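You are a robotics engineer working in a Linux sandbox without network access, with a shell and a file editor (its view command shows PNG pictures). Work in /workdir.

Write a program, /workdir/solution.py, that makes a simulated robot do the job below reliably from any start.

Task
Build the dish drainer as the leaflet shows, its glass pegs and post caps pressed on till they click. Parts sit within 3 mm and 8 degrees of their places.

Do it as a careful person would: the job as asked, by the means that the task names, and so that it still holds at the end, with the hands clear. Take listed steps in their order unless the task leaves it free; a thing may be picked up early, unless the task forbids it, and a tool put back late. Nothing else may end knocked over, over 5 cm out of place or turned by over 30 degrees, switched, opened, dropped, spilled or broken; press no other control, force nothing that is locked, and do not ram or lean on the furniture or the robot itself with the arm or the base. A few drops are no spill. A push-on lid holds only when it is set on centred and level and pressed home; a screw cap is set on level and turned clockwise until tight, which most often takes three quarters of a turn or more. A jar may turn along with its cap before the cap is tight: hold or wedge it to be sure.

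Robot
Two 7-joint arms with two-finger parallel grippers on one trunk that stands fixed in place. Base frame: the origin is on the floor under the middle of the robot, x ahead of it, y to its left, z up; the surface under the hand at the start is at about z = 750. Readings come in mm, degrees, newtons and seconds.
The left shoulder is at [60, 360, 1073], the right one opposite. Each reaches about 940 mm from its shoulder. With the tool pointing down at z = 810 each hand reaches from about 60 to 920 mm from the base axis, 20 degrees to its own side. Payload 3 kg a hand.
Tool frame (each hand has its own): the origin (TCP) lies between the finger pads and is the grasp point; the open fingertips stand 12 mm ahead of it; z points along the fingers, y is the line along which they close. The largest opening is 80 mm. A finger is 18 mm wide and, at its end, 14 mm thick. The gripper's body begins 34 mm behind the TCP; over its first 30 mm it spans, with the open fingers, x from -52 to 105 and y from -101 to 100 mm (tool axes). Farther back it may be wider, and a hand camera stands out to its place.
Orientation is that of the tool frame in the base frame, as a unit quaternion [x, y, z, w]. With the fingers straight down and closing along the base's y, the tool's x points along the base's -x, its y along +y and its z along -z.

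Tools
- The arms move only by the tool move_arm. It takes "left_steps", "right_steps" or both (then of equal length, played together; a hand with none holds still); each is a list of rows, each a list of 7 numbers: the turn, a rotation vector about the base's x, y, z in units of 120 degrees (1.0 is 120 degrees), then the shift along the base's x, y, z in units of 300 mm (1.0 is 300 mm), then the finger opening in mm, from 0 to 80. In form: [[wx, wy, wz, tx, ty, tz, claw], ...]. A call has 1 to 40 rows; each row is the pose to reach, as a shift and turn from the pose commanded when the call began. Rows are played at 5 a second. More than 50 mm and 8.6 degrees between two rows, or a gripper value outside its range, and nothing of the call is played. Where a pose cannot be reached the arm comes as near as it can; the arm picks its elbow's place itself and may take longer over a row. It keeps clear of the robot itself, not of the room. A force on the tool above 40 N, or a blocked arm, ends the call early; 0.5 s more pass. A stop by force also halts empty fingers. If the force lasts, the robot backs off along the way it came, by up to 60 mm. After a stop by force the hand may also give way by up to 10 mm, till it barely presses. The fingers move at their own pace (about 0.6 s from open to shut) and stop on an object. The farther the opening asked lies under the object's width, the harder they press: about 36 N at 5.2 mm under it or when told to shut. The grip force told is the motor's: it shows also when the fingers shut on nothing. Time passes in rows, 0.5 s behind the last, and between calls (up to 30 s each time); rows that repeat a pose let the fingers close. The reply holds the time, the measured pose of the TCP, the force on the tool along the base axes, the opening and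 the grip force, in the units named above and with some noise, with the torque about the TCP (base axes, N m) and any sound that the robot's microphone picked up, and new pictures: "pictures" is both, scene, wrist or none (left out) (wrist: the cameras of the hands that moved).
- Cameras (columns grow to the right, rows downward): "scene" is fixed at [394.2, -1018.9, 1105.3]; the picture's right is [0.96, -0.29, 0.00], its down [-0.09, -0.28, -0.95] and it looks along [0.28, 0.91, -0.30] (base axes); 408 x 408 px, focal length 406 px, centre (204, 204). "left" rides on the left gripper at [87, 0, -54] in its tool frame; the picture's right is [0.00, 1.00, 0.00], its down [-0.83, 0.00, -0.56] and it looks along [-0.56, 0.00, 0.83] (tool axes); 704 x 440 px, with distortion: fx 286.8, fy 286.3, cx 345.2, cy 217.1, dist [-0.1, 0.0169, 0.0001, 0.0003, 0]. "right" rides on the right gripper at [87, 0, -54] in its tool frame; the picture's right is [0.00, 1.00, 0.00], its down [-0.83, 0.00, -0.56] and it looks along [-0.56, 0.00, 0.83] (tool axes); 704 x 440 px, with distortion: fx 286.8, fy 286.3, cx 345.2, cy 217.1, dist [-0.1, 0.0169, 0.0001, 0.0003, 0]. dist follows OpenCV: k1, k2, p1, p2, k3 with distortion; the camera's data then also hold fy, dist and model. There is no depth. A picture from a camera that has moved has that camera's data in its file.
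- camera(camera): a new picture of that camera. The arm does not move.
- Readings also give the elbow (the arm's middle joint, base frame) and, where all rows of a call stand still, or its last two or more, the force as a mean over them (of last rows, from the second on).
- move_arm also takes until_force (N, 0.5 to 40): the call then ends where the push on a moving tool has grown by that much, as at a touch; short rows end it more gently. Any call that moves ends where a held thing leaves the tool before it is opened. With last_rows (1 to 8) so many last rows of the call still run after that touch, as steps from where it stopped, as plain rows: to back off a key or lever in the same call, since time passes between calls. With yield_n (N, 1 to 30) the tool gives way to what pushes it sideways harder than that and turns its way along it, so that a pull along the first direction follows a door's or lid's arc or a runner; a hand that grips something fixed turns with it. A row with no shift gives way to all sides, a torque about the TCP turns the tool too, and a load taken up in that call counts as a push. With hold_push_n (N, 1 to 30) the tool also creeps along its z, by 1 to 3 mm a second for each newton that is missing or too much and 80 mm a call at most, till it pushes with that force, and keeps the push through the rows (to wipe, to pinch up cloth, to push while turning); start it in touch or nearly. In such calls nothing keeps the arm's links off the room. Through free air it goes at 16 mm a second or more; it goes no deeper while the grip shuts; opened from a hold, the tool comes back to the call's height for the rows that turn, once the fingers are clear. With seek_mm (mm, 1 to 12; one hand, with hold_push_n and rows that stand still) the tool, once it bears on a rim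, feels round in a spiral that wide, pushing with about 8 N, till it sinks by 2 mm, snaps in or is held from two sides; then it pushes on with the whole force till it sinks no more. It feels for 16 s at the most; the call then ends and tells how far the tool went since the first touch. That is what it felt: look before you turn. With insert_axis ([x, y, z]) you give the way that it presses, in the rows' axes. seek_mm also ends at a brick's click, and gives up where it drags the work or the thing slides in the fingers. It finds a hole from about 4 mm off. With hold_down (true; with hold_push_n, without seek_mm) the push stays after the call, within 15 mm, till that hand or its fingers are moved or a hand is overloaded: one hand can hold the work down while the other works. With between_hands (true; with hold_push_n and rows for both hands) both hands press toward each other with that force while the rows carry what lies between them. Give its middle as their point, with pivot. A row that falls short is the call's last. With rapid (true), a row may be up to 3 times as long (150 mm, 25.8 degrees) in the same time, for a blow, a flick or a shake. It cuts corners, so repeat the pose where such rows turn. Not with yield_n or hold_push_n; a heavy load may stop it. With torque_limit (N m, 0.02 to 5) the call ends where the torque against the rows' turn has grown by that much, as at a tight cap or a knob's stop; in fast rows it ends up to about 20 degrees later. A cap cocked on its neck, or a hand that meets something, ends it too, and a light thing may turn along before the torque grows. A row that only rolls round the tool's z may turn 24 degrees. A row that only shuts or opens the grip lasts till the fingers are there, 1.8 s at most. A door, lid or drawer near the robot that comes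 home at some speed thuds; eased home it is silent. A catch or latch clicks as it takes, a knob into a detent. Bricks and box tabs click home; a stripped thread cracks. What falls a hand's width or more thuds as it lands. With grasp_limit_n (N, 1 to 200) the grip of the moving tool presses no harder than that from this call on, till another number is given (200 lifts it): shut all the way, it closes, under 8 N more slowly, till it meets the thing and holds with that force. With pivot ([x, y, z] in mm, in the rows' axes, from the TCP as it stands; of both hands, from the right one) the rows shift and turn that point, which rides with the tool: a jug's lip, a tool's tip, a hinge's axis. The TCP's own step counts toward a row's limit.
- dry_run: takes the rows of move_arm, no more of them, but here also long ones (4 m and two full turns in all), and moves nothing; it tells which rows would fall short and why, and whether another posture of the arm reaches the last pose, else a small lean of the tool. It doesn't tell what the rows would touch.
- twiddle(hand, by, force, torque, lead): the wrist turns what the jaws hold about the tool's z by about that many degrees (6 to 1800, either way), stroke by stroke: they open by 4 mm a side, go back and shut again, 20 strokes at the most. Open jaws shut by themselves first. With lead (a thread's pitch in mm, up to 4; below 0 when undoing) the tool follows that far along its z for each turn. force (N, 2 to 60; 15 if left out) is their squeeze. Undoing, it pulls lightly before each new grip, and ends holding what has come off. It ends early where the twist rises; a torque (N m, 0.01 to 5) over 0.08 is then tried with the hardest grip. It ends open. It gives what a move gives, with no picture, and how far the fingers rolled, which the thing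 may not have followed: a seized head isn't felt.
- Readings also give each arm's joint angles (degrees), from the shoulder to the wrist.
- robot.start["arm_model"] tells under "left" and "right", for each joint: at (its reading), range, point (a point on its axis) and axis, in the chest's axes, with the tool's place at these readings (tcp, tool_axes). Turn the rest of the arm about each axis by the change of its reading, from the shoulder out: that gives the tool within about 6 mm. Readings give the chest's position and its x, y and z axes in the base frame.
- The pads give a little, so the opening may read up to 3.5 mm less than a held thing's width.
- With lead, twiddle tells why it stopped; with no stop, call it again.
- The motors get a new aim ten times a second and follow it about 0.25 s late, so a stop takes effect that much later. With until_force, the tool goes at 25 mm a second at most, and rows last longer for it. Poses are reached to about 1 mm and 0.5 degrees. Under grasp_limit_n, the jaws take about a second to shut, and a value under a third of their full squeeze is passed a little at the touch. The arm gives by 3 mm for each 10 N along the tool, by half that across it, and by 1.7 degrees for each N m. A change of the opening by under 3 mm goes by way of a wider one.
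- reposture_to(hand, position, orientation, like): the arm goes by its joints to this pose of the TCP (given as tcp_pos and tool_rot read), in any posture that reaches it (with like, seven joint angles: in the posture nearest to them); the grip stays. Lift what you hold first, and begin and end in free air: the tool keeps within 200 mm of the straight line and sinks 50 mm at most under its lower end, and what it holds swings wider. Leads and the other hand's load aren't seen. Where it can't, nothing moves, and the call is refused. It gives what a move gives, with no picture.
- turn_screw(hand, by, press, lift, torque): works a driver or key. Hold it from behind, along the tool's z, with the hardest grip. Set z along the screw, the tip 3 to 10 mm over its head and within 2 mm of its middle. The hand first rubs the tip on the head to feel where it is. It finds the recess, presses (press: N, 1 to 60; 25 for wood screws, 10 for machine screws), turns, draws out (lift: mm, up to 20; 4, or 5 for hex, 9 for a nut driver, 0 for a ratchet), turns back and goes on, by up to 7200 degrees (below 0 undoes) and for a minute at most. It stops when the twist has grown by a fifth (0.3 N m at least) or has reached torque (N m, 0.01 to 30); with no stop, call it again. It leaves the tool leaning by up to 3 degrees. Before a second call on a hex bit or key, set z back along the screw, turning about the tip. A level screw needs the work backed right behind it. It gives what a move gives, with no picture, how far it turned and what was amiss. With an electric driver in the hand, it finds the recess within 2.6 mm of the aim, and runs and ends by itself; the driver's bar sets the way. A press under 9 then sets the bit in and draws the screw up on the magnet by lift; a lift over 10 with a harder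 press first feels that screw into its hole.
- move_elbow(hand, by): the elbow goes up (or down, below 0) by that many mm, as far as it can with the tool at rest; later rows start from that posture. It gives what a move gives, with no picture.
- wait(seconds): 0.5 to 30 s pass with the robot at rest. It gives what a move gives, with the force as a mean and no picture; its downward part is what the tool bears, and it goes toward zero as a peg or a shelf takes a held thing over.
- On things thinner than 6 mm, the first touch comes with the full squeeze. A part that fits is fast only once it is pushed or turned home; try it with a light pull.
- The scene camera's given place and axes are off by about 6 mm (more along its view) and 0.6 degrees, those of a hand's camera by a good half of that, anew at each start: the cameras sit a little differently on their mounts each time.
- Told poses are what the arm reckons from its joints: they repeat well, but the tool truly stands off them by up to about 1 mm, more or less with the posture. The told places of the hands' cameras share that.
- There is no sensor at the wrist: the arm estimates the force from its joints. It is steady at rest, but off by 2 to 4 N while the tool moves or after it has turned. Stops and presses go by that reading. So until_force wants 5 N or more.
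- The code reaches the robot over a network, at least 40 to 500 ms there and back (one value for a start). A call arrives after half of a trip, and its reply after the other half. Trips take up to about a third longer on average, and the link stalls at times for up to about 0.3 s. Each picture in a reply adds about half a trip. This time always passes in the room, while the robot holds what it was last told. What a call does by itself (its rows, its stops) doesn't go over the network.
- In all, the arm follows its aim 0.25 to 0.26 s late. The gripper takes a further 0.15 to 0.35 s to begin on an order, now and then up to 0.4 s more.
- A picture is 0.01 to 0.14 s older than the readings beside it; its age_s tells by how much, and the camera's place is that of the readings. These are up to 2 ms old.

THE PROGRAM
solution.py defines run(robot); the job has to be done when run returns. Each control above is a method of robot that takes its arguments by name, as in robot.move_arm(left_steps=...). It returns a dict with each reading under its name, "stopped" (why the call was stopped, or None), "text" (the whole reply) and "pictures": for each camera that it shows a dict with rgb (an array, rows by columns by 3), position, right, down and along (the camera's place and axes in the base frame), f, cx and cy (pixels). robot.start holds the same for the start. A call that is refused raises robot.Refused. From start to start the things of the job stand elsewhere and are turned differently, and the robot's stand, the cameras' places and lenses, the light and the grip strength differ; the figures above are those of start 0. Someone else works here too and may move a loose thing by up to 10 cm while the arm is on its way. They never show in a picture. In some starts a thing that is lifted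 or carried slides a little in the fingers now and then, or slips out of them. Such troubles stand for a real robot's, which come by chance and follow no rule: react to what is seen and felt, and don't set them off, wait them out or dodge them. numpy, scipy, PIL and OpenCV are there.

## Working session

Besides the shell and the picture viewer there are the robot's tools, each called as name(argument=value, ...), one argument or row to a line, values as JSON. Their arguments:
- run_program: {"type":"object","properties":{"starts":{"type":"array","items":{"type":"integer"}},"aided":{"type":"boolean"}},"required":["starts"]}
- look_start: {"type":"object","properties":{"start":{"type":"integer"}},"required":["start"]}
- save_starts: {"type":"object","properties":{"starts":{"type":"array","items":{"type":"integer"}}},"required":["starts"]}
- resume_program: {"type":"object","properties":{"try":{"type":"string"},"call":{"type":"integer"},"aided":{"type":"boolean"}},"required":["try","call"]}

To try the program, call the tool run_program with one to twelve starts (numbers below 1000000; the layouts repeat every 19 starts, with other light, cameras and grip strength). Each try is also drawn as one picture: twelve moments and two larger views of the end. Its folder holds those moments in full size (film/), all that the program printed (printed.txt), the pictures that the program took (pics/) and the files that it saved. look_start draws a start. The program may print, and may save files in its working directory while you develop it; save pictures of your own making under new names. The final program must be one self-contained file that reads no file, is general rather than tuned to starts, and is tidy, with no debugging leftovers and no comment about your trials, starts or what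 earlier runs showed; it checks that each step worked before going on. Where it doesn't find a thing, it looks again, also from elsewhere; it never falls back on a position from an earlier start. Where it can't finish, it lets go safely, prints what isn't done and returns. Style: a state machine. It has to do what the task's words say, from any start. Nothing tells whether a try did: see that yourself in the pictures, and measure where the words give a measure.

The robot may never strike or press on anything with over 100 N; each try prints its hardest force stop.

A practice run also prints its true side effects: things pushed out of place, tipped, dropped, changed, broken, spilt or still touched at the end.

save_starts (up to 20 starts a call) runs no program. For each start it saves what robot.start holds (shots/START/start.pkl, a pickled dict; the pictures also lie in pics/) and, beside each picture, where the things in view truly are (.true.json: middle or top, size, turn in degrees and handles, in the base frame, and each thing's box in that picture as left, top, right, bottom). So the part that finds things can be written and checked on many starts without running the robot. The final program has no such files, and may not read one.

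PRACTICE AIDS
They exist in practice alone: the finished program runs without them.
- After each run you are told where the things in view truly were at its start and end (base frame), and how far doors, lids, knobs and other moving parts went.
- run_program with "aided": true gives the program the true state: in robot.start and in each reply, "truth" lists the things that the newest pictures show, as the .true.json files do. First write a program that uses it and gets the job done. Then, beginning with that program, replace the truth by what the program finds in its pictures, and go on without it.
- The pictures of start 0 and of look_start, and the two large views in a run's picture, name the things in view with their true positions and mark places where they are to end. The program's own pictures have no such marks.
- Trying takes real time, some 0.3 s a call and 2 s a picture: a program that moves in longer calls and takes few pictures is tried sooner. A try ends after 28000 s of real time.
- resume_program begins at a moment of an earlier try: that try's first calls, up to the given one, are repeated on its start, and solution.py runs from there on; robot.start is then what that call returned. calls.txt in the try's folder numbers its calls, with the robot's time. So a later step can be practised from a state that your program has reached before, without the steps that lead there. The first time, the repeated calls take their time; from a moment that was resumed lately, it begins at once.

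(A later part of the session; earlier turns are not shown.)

View /workdir/view/a.png

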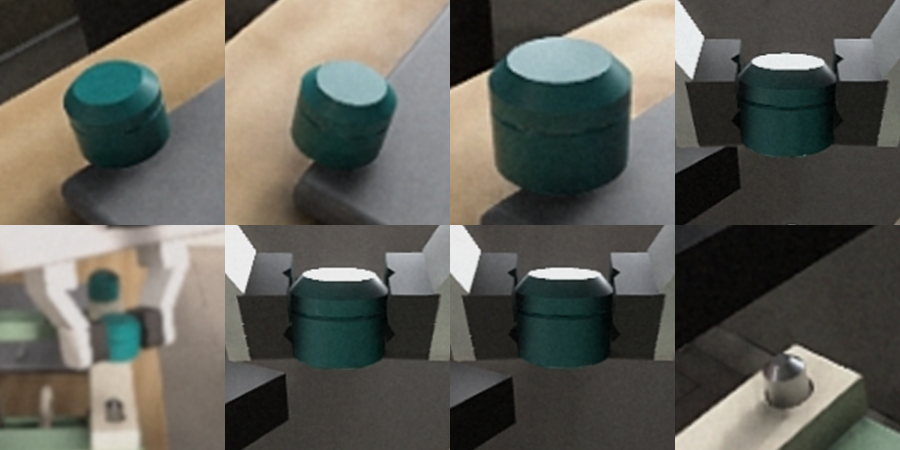

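```bash
cd /workdir && wc -l src/*.py && cat dev/hook.py && cat mk.sh
```

```text
    97 src/a_geometry.py
   169 src/b_shapes.py
   246 src/c_models.py
   411 src/d_vision.py
   462 src/e_scene.py
   206 src/f_arm.py
   445 src/g_plan.py
   486 src/h_job.py
  2522 total


# ---- development only
import pickle,time,traceback,os
np.set_printoptions(precision=1,suppress=True,linewidth=250)
import resource
_SF=open('shots.pkl','wb');_SH=[];_LOG=open('log.txt','w');_J=[]
def _f(x):
    if isinstance(x,(list,tuple)):return '('+' '.join(map(_f,x))+')'
    if isinstance(x,np.ndarray):return '['+' '.join('%.1f'%v for v in x.ravel())+']'
    if isinstance(x,(float,np.floating)):return '%.2f'%x
    return str(x)
def _log(*a): _LOG.write(' '.join(map(_f,a))+'\n');_LOG.flush()
def _state(j):
    sc=j.scene;p=j.plan
    return dict(sought=j.sought and j.sought.name,spot=j.spot,base=sc.base,trays=[a for _,a in sc.trays],leaflet=[a for _,a in sc.leaflet],loose=[(q.kind.name,q.at,q.merit,q.moves) for q in sc.loose],
      fitted=[(k.name,[s is x for x in dict(STEPS)[k]].index(True)) for k,s in sc.fitted],cams={a.side:(a.camera.mount,a.camera.wood) for a in j.arms},
      arms={a.side:(a.at,a.width,a.held_width) for a in j.arms},
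      plan=p and dict(arm=p.arm.side,kind=p.part.kind.name,at=p.part.at,grasp=p.grasp,grip=p.grip,goal=p.goal,seat=p.seat,topples=p.topples,width=p.width,opening=p.opening))
_look=Arm.look
def _look2(s,*a):
    v=_look(s,*a);p=dict(s.reply['pictures'][s.side]);p['rgb']=cv2.imencode('.png',np.asarray(p['rgb']))[1]
    _SH.append(0);pickle.dump(dict(tag=_J[0].now,hand=s.side,pic=p,tool=v.tool,w=s.width,truth=s.reply.get('truth'),state=_state(_J[0])),_SF);_SF.flush();return v
Arm.look=_look2
_take=Arm._take;_N=[0]
def _take2(s,r):
    _N[0]+=1
    if r.get('heard') or (r['stopped'] and 'as much as was asked' not in r['stopped']): _log('   !',s.side,r['clock'],r.get('heard'),(r['stopped'] or '')[:130],r[s.side+'_tcp_pos'],r[s.side+'_gripper_width'])
    return _take(s,r)
Arm._take=_take2
_TR=open('trace.txt','w');_play=Arm.play
def _play2(s,path,**o):
    try:return _play(s,path,**o)
    finally:
        r=s.reply;_TR.write(' '.join(map(_f,[r['clock'],_J[0].now,s.side[0],len(path),path[-1][:3,3],'err',(s.at-path[-1])[:3,3],turn_of(s.at[:3,:3]@path[-1][:3,:3].T),'F',np.array(s.read('force')),'w',s.width,'q',np.round(s.read('joint angles')).astype(int).tolist(),{k:v for k,v in o.items() if k!='insert_axis'} or '',
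          [(k,str(v)[:90]) for k,v in r.items() if k not in s.robot.start and 'allow' not in k and 'mean' not in k and 'so far' not in k] or '']))+'\n');_TR.flush()
Arm.play=_play2
def _wrap(n):
    f=getattr(Job,n)
    def g(j):
        j.now=n;j.note='';j.scene.quality='';t=time.process_time();k=len(_SH);b=j.scene.base;r=None;L=list(j.scene.loose)
        try:
            if n=='choose' and max(a.reply['clock'] for a in j.arms)>TCAP:_log('SAID TIMECAP');return State.FINISH
            r=f(j)
            if n=='survey':pickle.dump(dict(ground=j.scene.ground,table=j.scene.table),_SF)
            return r
        finally:
            p=j.plan;x=[]
            if n=='choose' and p:x=['==',p.part.kind.name,p.arm.side,p.cost,p.part.centre,'->',p.goal[:3,3],'tilt',round(p.part.tilt),'seat' if p.seat is not None else 'TOPPLE' if p.topples else 'DOWN%d'%Part(p.part.kind,p.goal).tilt if p.width else 'DRAG','lean',round(float(lean(p.grasp))),round(float(lean(p.goal@p.grip)))]
            if n in('survey','search','look_round'):x=[(q.kind.name[-4:],q.centre.round().astype(int).tolist(),round(q.tilt),q.merit) for q in j.scene.loose if q not in L and (n!='survey' or q.kind not in PACKED or q.merit<.5 or q.tilt>3)]+['missing',[j.scene.missing(k) for k in KINDS]]
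            if b is not None and j.scene.base is not b:x+=['base',j.scene.quality,offset(b,j.scene.base)[[0,1,2,5]]]
            if x or j.note!='':_log(n,'#%d-%d'%(k,len(_SH)-1) if len(_SH)>k else '','t%d'%max(a.reply['clock'] for a in j.arms),'%.0fs'%(time.process_time()-t),j.note,*x)
    setattr(Job,n,g)
for _s in State:
    if _s is not State.DONE:_wrap(_s.name.lower())
_sb=Job.setback
import builtins
def print(*a): _log('SAID',*[str(x)[:110] for x in a])
def _sb2(j,w,s): return _sb(j,w,s)
Job.setback=_sb2
INJECT=dict(hoop=.8,peg=.5,cup=.25,post=.6,long=.3,short=.3,cap=.5);TCAP=2200
def _inject(j):
    global SEARCHES,MOST_TRANSFERS
    SEARCHES=1
    rng=np.random.default_rng(int(abs(sum(j.robot.start['left_tcp_pos'])+np.asarray(j.robot.start['pictures']['left']['rgb']).sum())))
    todo={k:int(rng.integers(len(s)))+1 for k,s in STEPS if rng.random()<INJECT.get(k.name.split()[0 if k in RAILS else 1],0)}
    _log('INJECT',[(k.name,n) for k,n in todo.items()]);skipped=[];carry,finish,seats=Job.carry,Job.finish,Scene.open_seats
    Scene.open_seats=lambda s,k:[] if k in skipped else seats(s,k)
    def carry2(j):
        if j.plan.seat is None or todo.get(j.kind)!=len(j.scene.open_seats(j.kind)):return carry(j)
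        del todo[j.kind];a=j.arm;j.now='inject';path=a.path([a.at,*j.route(a,j.over_goal(j.kind.depth+HOVER))],30)
        a.play(path[:int(rng.integers(3,len(path)))]);_log('SAID INJECTED',j.kind.name,j.held[:3,3]);a.open(a.width+6);a.play([a.at]*4);raise Dropped
    def finish2(j):
        due=next((k for k in KINDS if j.scene.open_seats(k)),None)
        if due not in(HOOP,PEG,CUP) or j.plan and j.arm.held_width:return finish(j)
        _log('SAID SKIPPED',due.name);skipped.append(due);j.setbacks=j.dead_ends=j.transfers=0;return State.CHOOSE
    Job.carry,Job.finish=carry2,finish2
def run(robot):
    j=Job(robot);_J.append(j)
    if INJECT:_inject(j)
    try:j.run()
    except Exception:_log(traceback.format_exc());builtins.print(traceback.format_exc()[-300:])
    finally:
        _SF.close();builtins.print('rss',resource.getrusage(0).ru_maxrss//1024,'cpu %.0f'%time.process_time(),'pics',len(_SH),'fitted',len(j.scene.fitted),'setbacks',j.setbacks)
#!/bin/bash
cd /workdir; if [ "$1" = final ]; then cat src/*.py > solution.py; else cat src/*.py dev/hook.py > solution.py; fi; python -m py_compile solution.py
```

```bash
cd /workdir && cat src/h_job.py
```

```text
# ---------------------------------------------------------------- the job

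# Places (x, y, yaw) of the cameras for a look over the table, and for a second one from elsewhere.
SCANS = [
    {"right": [(470, -380, 0), (660, -380, 0), (660, -120, 0), (470, -120, 0)],
     "left": [(470, 120, 0), (660, 120, 0), (660, 330, 0), (470, 330, 0)]},
    {"right": [(380, -470, -25), (570, -500, -25), (700, -250, 10), (400, -100, 25)],
     "left": [(380, 100, -25), (600, 30, -15), (700, 240, 10), (400, 320, 25)]},
]
FIRM = (0.8, 0.2, 0.8, 0.3, 0.5, 0.2)       # how well a part's place in the fingers is known, in the tool's axes
SUNK = (1, 0.2, 2, 0.3, 1.5, 0.2)           # the same once it is known to have slid down by about so much
SLID = (5, 0.3, 5, 1, 8, 0.3)               # the same after it has slid any way
TIPPED = (0, 0, 0, 0, 3, 0)                 # the same if it may have turned between the pads
AIMS = [(0, 0), (0, 0), (0.8, 0.8), (-0.8, -0.8)]       # where to aim, miss after miss
HOVER = 24                                  # how high above its mate a part is measured
PATIENCE = 30                               # setbacks before giving up
MOST_TRANSFERS = 80
SEARCHES = 3                                # how often in a row the table is searched for a part to go on with


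class State(Enum):
    SURVEY = auto()
    CHOOSE = auto()
    LOOK_ROUND = auto()
    SEARCH = auto()
    INSPECT = auto()
    DRAG = auto()
    GRASP = auto()
    CARRY = auto()
    ALIGN = auto()
    INSERT = auto()
    PRESS = auto()
    PRESS_TOP = auto()
    BACK_OUT = auto()
    SET_DOWN = auto()
    RELEASE = auto()
    VERIFY = auto()
    RECOVER = auto()
    FINISH = auto()
    DONE = auto()


class Job:
    """The state machine: each state is a method that does its step, checks it and names the next state."""

    def __init__(self, robot):
        self.robot = robot
        self.arms = [Arm(robot, "left"), Arm(robot, "right")]
        self.scene = Scene()
        self.planner = Planner(self.scene, self.arms)
        self.plan = None
        self.step = None            # the kind of part whose turn it is
        self.sought = None          # the kind of part to look for, and the spot where it was last
        self.spot = None
        self.misses = self.setbacks = self.transfers = self.dead_ends = 0

    def run(self):
        state = State.SURVEY
        while state is not State.DONE:
            try:
                state = getattr(self, state.name.lower())()
            except Dropped:
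                back = (self.plan.part.at - self.held)[:3, 3]
                self.lose(Part(self.kind, shifted(self.held, min(norm(back), 40) * unit(back))))
                state = self.setback(f"the {self.kind.name} slipped out of the fingers", State.RECOVER)
            except (Blocked, self.robot.Refused) as trouble:
                state = State.DONE if state is State.FINISH else self.setback(trouble, State.RECOVER)

    def setback(self, what, state):
        print(f"Setback: {what}")
        self.setbacks += 1
        return state if self.setbacks < PATIENCE else State.FINISH

    def lose(self, part):
        self.sought, self.spot, self.step = part.kind, part.centre if part.origin is None else part.origin, None

    # ------------------------------------------------------------ moving and looking

    @property
    def arm(self):
        return self.plan.arm

    @property
    def kind(self):
        return self.plan.part.kind

    @property
    def held(self):
        """The pose of the part in the fingers."""
        return self.arm.at @ inverse(self.plan.grip)

    @property
    def gap(self):
        """How high the held part is above its goal."""
        return (self.held - self.plan.goal)[2, 3]

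    def over_goal(self, height):
        """The tool's pose that holds the part so far above its goal."""
        return shifted(self.plan.goal @ self.plan.grip, height * UP)

    def other(self, arm):
        return self.arms[arm is self.arms[0]]

    def surroundings(self, arm):
        other = self.other(arm)
        return self.scene.relief(more=other.bodies + ([(self.kind.hull, self.held)] if other.held_width else []))

    def route(self, arm, goal):
        load = apply(inverse(self.plan.grip), self.kind.hull.skin(10)) if arm.held_width else np.zeros((0, 3))
        return route(arm, self.surroundings(arm), goal, load)

    def can_travel(self, arm, goal):
        try:
            return arm.reaches(self.route(arm, goal))
        except Blocked:
            return False

    def travel(self, arm, goal):
        arm.move(*self.route(arm, goal), step=30 if arm.held_width else 45)
        arm.raise_elbow()

    def park(self, arm):
        if not arm.resting:
            self.travel(arm, arm.ready)
            arm.unwind()
            arm.move(arm.rest)

    def look(self, arm):
        return arm.look(self.other(arm).bodies)

    def scan(self, places):
        """Pictures of the whole table, from high above all that stands on it."""
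        views = []
        for arm in self.arms:
            arm.opening = 80.0
            for x, y, yaw in places[arm.side]:
                arm.move(camera_pose((x, y, 1070), yaw, 22))
                views.append(self.look(arm))
            arm.move(arm.ready)
            arm.raise_elbow()
            arm.unwind()
            arm.move(arm.rest)
        return views

    def close_views(self, arm, tool):
        """Pictures of the spot that lies between the fingers at a pose of the tool, one after the other."""
        for at in close_poses(arm, self.surroundings(arm), tool):
            self.travel(arm, at)
            yield self.look(arm)

    def views_round(self, arm, spot):
        """Pictures of a spot from above, from several sides."""
        views = []
        for at in round_poses(arm, self.surroundings(arm), spot):
            self.travel(arm, at)
            views.append(self.look(arm))
        return views

    def side_views(self):
        """A picture of the held part by the other hand, if that can get a look at it."""
        watcher, points = self.other(self.arm), apply(self.held, self.kind.hull.skin(8))
        watcher.opening = 80.0
        screens = self.scene.bodies() + self.arm.bodies
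        for at in side_poses(watcher, self.arm, self.surroundings(watcher), points, screens)[:6]:
            if self.can_travel(watcher, at):
                self.travel(watcher, at)
                view = self.look(watcher)
                self.park(watcher)
                return [view]
        return []

    def locate_drainer(self, views):
        return self.scene.track_base(best_views(views, self.scene.base[:3, 3])) or self.scene.find_base(views)

    def fit_held(self, views, spread):
        """The pose in which the pictures show the held part, sought round about, and how well they show it."""
        shape, grip, screens = self.kind.shape, self.plan.grip, self.scene.bodies()
        at = search(shape, self.kind.colour, self.held, spread, views, screens, grip)
        return fit_closely(shape, at, spread, views, screens, grip)

    def gauge(self, views):
        """The pose of the held part, how well the pictures show it, and whether it has moved in the fingers."""
        starts = [(self.held, FIRM)] + [(shifted(self.held, -way * UP), SUNK) for way in range(3, 31, 3)]
        firm, *moved = [fit_closely(self.kind.shape, at, spread, views, self.scene.bodies(), self.plan.grip)
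                        for at, spread in starts]
        slid = max(*moved, self.fit_held(views, SLID), key=lambda entry: entry[1])
        self.note = [*self.note, firm[1], slid[1], offset(self.arm.at, slid[0] @ self.plan.grip)[[0, 2, 4]]]
        return (*slid, True) if slid[1] > firm[1] + 0.08 / len(views) else (*firm, False)

    def tipping(self, points):
        """How far points of the held part seem to have risen, as it turned between the pads."""
        return (apply(self.fit_held([self.look(self.arm)], TIPPED)[0], points) - apply(self.held, points))[:, 2]

    def bear_down(self):
        """From a touch, press ever harder until the click."""
        lowest = shifted(self.arm.at, -16 * UP)
        for force in (14, 20, 26):
            if not self.arm.clicked and self.arm.read("force")[2] < 30:
                self.arm.touch(lowest, max(force - self.arm.read("force")[2], 5), step=1.5)
                self.note = *self.note, force, (self.arm.at - lowest)[:3, 3] - 16 * UP, self.arm.read("force")[2], self.arm.heard

    # ------------------------------------------------------------ the states

    def survey(self):
        for arm in self.arms:
            arm.move(shifted(arm.at, (0, arm.sign * 300 - arm.at[1, 3], 0)), arm.rest)
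        views = []
        for places in SCANS:
            views += self.scan(places)
            for arm in self.arms:
                calibrate_on_fingers(arm.camera, [view for view in views if view.camera is arm.camera])
            if self.scene.find_base(views):
                self.scene.base = calibrate_on_base(self.scene.base, views)
                self.scene.loose = []
                self.scene.chart_room(views)
                for kind in (HOOP, POST, PEG, LONG_RAIL, SHORT_RAIL, CUP, CAP):
                    self.scene.find(kind, views)
                if self.scene.is_certain():
                    break
        if self.scene.base is None:
            print("The drainer's base was not found.")
            return State.FINISH
        return State.CHOOSE

    def choose(self):
        due = self.scene.due
        self.transfers += 1
        if due is None or self.transfers > MOST_TRANSFERS:
            return State.FINISH
        self.sought, self.spot, self.misses = None, None, 0
        self.plan = self.planner.emptying(due) or due is not self.step and self.planner.clearing(due)
        if not self.plan:
            self.step = due
            self.plan = self.scene.stock(due) and self.planner.next_transfer(due, self.scene.open_seats(due))
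        self.dead_ends = 0 if self.plan else self.dead_ends + 1
        if self.plan:
            return State.INSPECT
        self.scene.loose = [part for part in self.scene.loose if part.kind is not due]
        self.sought = due
        return self.setback(f"no {due.name} is at hand", State.SEARCH if self.dead_ends <= SEARCHES else State.FINISH)

    def look_round(self):
        """Look for a lost part round about the spot where it was last."""
        self.arm.opening = 80.0
        views = self.views_round(self.arm, self.spot)
        if len(views) > 1:
            self.scene.track_base(views)
            self.scene.find(self.sought, views, self.spot, SURE + 0.05, reach=260)
        return State.SEARCH if self.scene.missing(self.sought) else State.CHOOSE

    def search(self):
        """Look for a part all over the table."""
        for arm in self.arms:
            self.park(arm)
        views = []
        for places, least in zip(SCANS, (SURE, LIKELY)):
            views += self.scan(places)
            self.locate_drainer(views)
            self.scene.find(self.sought, views, self.spot, least)
            if not self.scene.missing(self.sought):
                return State.CHOOSE
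        print(f"A {self.sought.name} was not found.")
        return State.CHOOSE if self.scene.stock(self.sought) or self.sought is not self.step else State.FINISH

    def inspect(self):
        """Look at the chosen part from close by, and plan its grasp anew from there."""
        part = self.plan.part
        self.park(self.other(self.arm))
        views = list(self.close_views(self.arm, self.plan.grasp))
        if self.scene.off_base(part) < 0:
            self.scene.track_base(views)
        seen = self.scene.reviewed(part, views)
        self.note = seen.merit, offset(part.at, seen.at)
        if seen.merit < SURE + 0.08 * max(len(part.failed) - 1, 0):
            self.scene.loose.remove(part)
            self.scene.ruled_out.append(part)
            self.lose(part)
            return self.setback(f"a {part.kind.name} is not where it was seen", State.LOOK_ROUND)
        before, part.at = part.at, nearest_alike(part.kind, seen.at, part.at)
        if self.plan.seat is not None and not part.kind.clicks and (seat := self.scene.seat_of(part)) is not None:
            self.scene.mark_fitted(part, seat)
            return State.CHOOSE
        relief, change = self.scene.relief(part), offset(before @ self.plan.grip, part.at @ self.plan.grip)
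        choices = grasps(self.arm, relief, part).values() if self.plan.width else []
        if plan := best_transfer(choices, relief, alike(part.kind, self.plan.goal)):
            self.plan = replace(plan, seat=self.plan.seat, topples=self.plan.topples)
        elif norm(change[:3]) < 3 and norm(change[3:]) < 5:
            self.plan.grasp = nudged(self.plan.grasp, change)
        else:
            return self.setback(f"a {part.kind.name} lies otherwise than it seemed", State.CHOOSE)
        return State.GRASP if self.plan.width else State.DRAG

    def drag(self):
        """Press the shut fingertips on the part and pull it to where there is room."""
        arm, plan = self.arm, self.plan
        arm.shut()
        self.travel(arm, shifted(plan.grasp, 20 * UP))
        if arm.touch(shifted(plan.grasp, -8 * UP), 6, step=2):
            low = shifted(arm.at, -2.5 * UP)
            arm.play(arm.path([arm.at, low, shifted(low, (self.over_goal(0) - plan.grasp)[:3, 3])], 4), until_force=20)
        arm.move(shifted(arm.at, 30 * UP), step=8)
        self.scene.loose.remove(plan.part)
        self.lose(Part(self.kind, plan.goal))
        return State.LOOK_ROUND

    def grasp(self):
        arm, plan = self.arm, self.plan
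        arm.open(plan.opening)
        top = apply(plan.part.at, self.kind.hull.skin(20))[:, 2].max()
        above = shifted(plan.grasp, max(top + 20 - plan.grasp[2, 3], 20) * UP)
        self.travel(arm, above)
        merit = plan.part.fitted([self.look(arm)], (1, 1, 1, 1, 1, 1), self.scene.bodies(plan.part)).merit
        self.note = [merit]
        if merit < 0.35 and not plan.part.failed:
            return self.miss_grasp("it has moved", above)
        arm.settle(above, within=1.0)
        if arm.touch(shifted(plan.grasp, 3.5 * UP), 8):
            return self.miss_grasp("the fingers met something on the way down", above)
        arm.touch(plan.grasp, 6, step=1)
        arm.shut()
        if not -4 < arm.width - plan.width < 2.5:
            return self.miss_grasp(f"the fingers shut to {arm.width} mm", above)
        plan.grip = nudged(plan.grip, offset(plan.grasp, arm.at) * (1, 0, 1, 0, 1, 0))
        arm.held_width, plan.part.origin = arm.width, None
        self.scene.loose.remove(plan.part)
        arm.move(shifted(arm.at, 25 * UP), step=6)
        return State.CARRY

    def miss_grasp(self, what, above):
        self.plan.part.failed += (self.plan.grasp,)
        self.arm.open(self.plan.opening)
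        self.arm.move(above, step=10)
        return self.setback(f"{self.kind.name}: {what}", State.INSPECT)

    def carry(self):
        self.travel(self.arm, self.over_goal(self.kind.depth + HOVER))
        return State.SET_DOWN if self.plan.seat is None else State.ALIGN

    def put_back(self, why):
        """Return the held part to where it was taken, to grasp it anew."""
        self.plan.part.failed += (self.plan.grasp,)
        self.plan = replace(self.plan, seat=None, goal=self.plan.part.at)
        return self.setback(why, State.CARRY)

    def align(self):
        """Measure the part against its seat; from the side as well, where one camera cannot tell."""
        if self.misses == len(AIMS):
            return self.put_back(f"the {self.kind.name} does not go in")
        views, load = [self.look(self.arm)], [(self.kind.shape, self.held)]
        if not self.scene.track_base(views, load):
            self.locate_drainer(self.views_round(self.arm, self.scene.base[:3, 3]))
            self.plan.goal = nearest_alike(self.kind, self.scene.base @ self.plan.seat, self.plan.goal)
            self.misses += 1
            return self.setback("the drainer is not where it was", State.CARRY)
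        held, quality, moved = self.gauge(views)
        if self.kind in RAILS or self.misses or moved or quality < CLEAR or self.plan.part.tilt > 20:
            views += self.side_views()
            self.scene.track_base(views, load)
            held = self.gauge(views)[0]
        self.plan.grip = inverse(held) @ self.arm.at
        seat = self.scene.seat_pose(self.kind, self.plan.seat, views, load)
        self.plan.goal = shifted(nearest_alike(self.kind, seat, held), (*AIMS[self.misses], 0))
        return State.INSERT

    def insert(self):
        arm, depth = self.arm, self.kind.depth
        ends = np.outer((-0.45, 0.45), (self.kind.size[0], 0, 0))
        arm.heard, touched = "", False
        arm.move(self.over_goal(depth + 10), self.over_goal(depth + 4), step=10)
        arm.settle(self.over_goal(depth + 3), apply(inverse(self.plan.grip), ends))
        if self.kind in RAILS:
            before = self.tipping(ends)
            touched = arm.touch(self.over_goal(depth - 10), 8)
            if not touched and max(self.tipping(ends) - before) > 4:
                return self.setback(f"one end of the {self.kind.name} missed its post", State.BACK_OUT)
        touched = touched or arm.touch(self.over_goal(-6), 8)
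        if depth - 4 < self.gap < depth + 2:
            self.note = *self.note, "wiggle", self.gap
            arm.wiggle(twist=0 if self.kind.is_round else 100 / self.kind.size[0])
            touched = arm.touch(self.over_goal(-6), 6)
        self.note = *self.note, touched, offset(self.plan.goal, self.held), arm.heard
        if self.gap > depth - 4:
            return self.setback(f"the {self.kind.name} stopped {self.gap:.0f} mm above its seat", State.BACK_OUT)
        return State.PRESS if self.kind is PEG else State.RELEASE

    def press(self):
        """Press the part home while the fingers hold it."""
        self.bear_down()
        return State.RELEASE

    def press_top(self):
        """Press the part home with the tips of the shut fingers."""
        arm, above = self.arm, self.arm.at
        arm.shut()
        tips = apply(above, finger_shape(0).skin(4))
        tip = tips[tips[:, 2] < tips[:, 2].min() + 1].mean(0)
        contact = shifted(above, apply(self.plan.part.at, self.kind.size[2] * UP) - tip)
        arm.move(shifted(contact, 8 * UP), step=10)
        if arm.touch(shifted(contact, -10 * UP), 6, step=2):
            self.note = [(arm.at - contact)[:3, 3]]
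            self.bear_down()
        arm.move(shifted(arm.at, 10 * UP), above, step=8)
        return State.VERIFY

    def back_out(self):
        self.misses += 1
        self.arm.move(shifted(self.arm.at, (self.kind.depth + HOVER - self.gap) * UP), step=6)
        return State.ALIGN

    def set_down(self):
        views = [self.look(self.arm)]
        held, _, moved = self.gauge(views)
        if moved:
            held = self.gauge(views + self.side_views())[0]
        self.plan.grip = inverse(held) @ self.arm.at
        self.arm.move(self.over_goal(self.kind.depth + 10), step=10)
        self.arm.settle(self.over_goal(self.kind.depth + 5), within=1.0)
        self.arm.touch(self.over_goal(-5), 6, step=3)
        self.note = *self.note, self.gap
        return State.RELEASE

    def release(self):
        arm = self.arm
        self.plan.part.at = self.held
        self.scene.loose.append(self.plan.part)
        arm.open(self.plan.width + 8)
        top = apply(self.held, self.kind.hull.skin(20))[:, 2].max()
        back = nudged(arm.at, (0, 0, -15 * (lean(arm.at) > 35), 0, 0, 0))
        arm.move(back, back, shifted(back, max(top + 25 - back[2, 3], 25) * UP), step=10)
        unpressed = self.kind.clicks and self.plan.seat is not None and not self.arm.clicked
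        return State.PRESS_TOP if unpressed else State.VERIFY

    def verify(self):
        """Look whether the part sits in its place; if not, it counts as loose again."""
        part, seat, views = self.plan.part, self.plan.seat, []
        if self.plan.topples:
            self.scene.loose.remove(part)
            self.lose(part)
            return State.LOOK_ROUND
        if seat is None:
            part.at, part.moves = Part(part.kind, self.plan.goal).levelled(self.scene.relief(part)).at, part.moves + 1
            return State.CHOOSE
        for view in self.close_views(self.arm, self.over_goal(0)):
            views.append(view)
            self.scene.track_base(views)
            due = Part(part.kind, nearest_alike(part.kind, self.scene.base @ seat, part.at))
            seen = due.fitted(views, (1.5, 1.5, 1.5, 2, 2, 1), self.scene.bodies(part))
            self.note = *self.note, seen.merit, offset(due.at, seen.at)
            if self.arm.clicked if part.kind.clicks else seen.merit > LIKELY and self.scene.seat_of(seen) is seat:
                self.scene.mark_fitted(part, seat)
                return State.CHOOSE
        return self.setback(f"the {part.kind.name} does not sit in its place", State.CHOOSE)

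    def recover(self):
        """Get clear after a stop or a slip, and take up the work from what is there now."""
        for arm in self.arms:
            arm.play([arm.at])
            if not arm.resting:
                arm.play(arm.path([arm.at, shifted(arm.at, max(TABLE + 230 - arm.at[2, 3], 0) * UP)], 15))
        if self.scene.ground is None:
            return State.SURVEY
        if not self.plan:
            return State.CHOOSE
        if self.arm.held_width:
            return State.CARRY
        self.plan.part.failed += (self.plan.grasp,)
        return State.LOOK_ROUND if self.sought else State.CHOOSE

    def finish(self):
        """Put back what is still held, and take the hands away."""
        for kind in KINDS:
            if self.scene.open_seats(kind):
                print(f"Not done: {len(self.scene.open_seats(kind))} x {kind.name}")
        if self.plan and self.arm.held_width:
            above = shifted(self.plan.grasp, 40 * UP)
            self.travel(self.arm, above)
            self.arm.touch(self.plan.grasp, 6)
            self.arm.open(self.plan.opening)
            self.arm.move(above, step=10)
        for arm in self.arms:
            self.park(arm)
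        return State.DONE


def run(robot):
    Job(robot).run()
```

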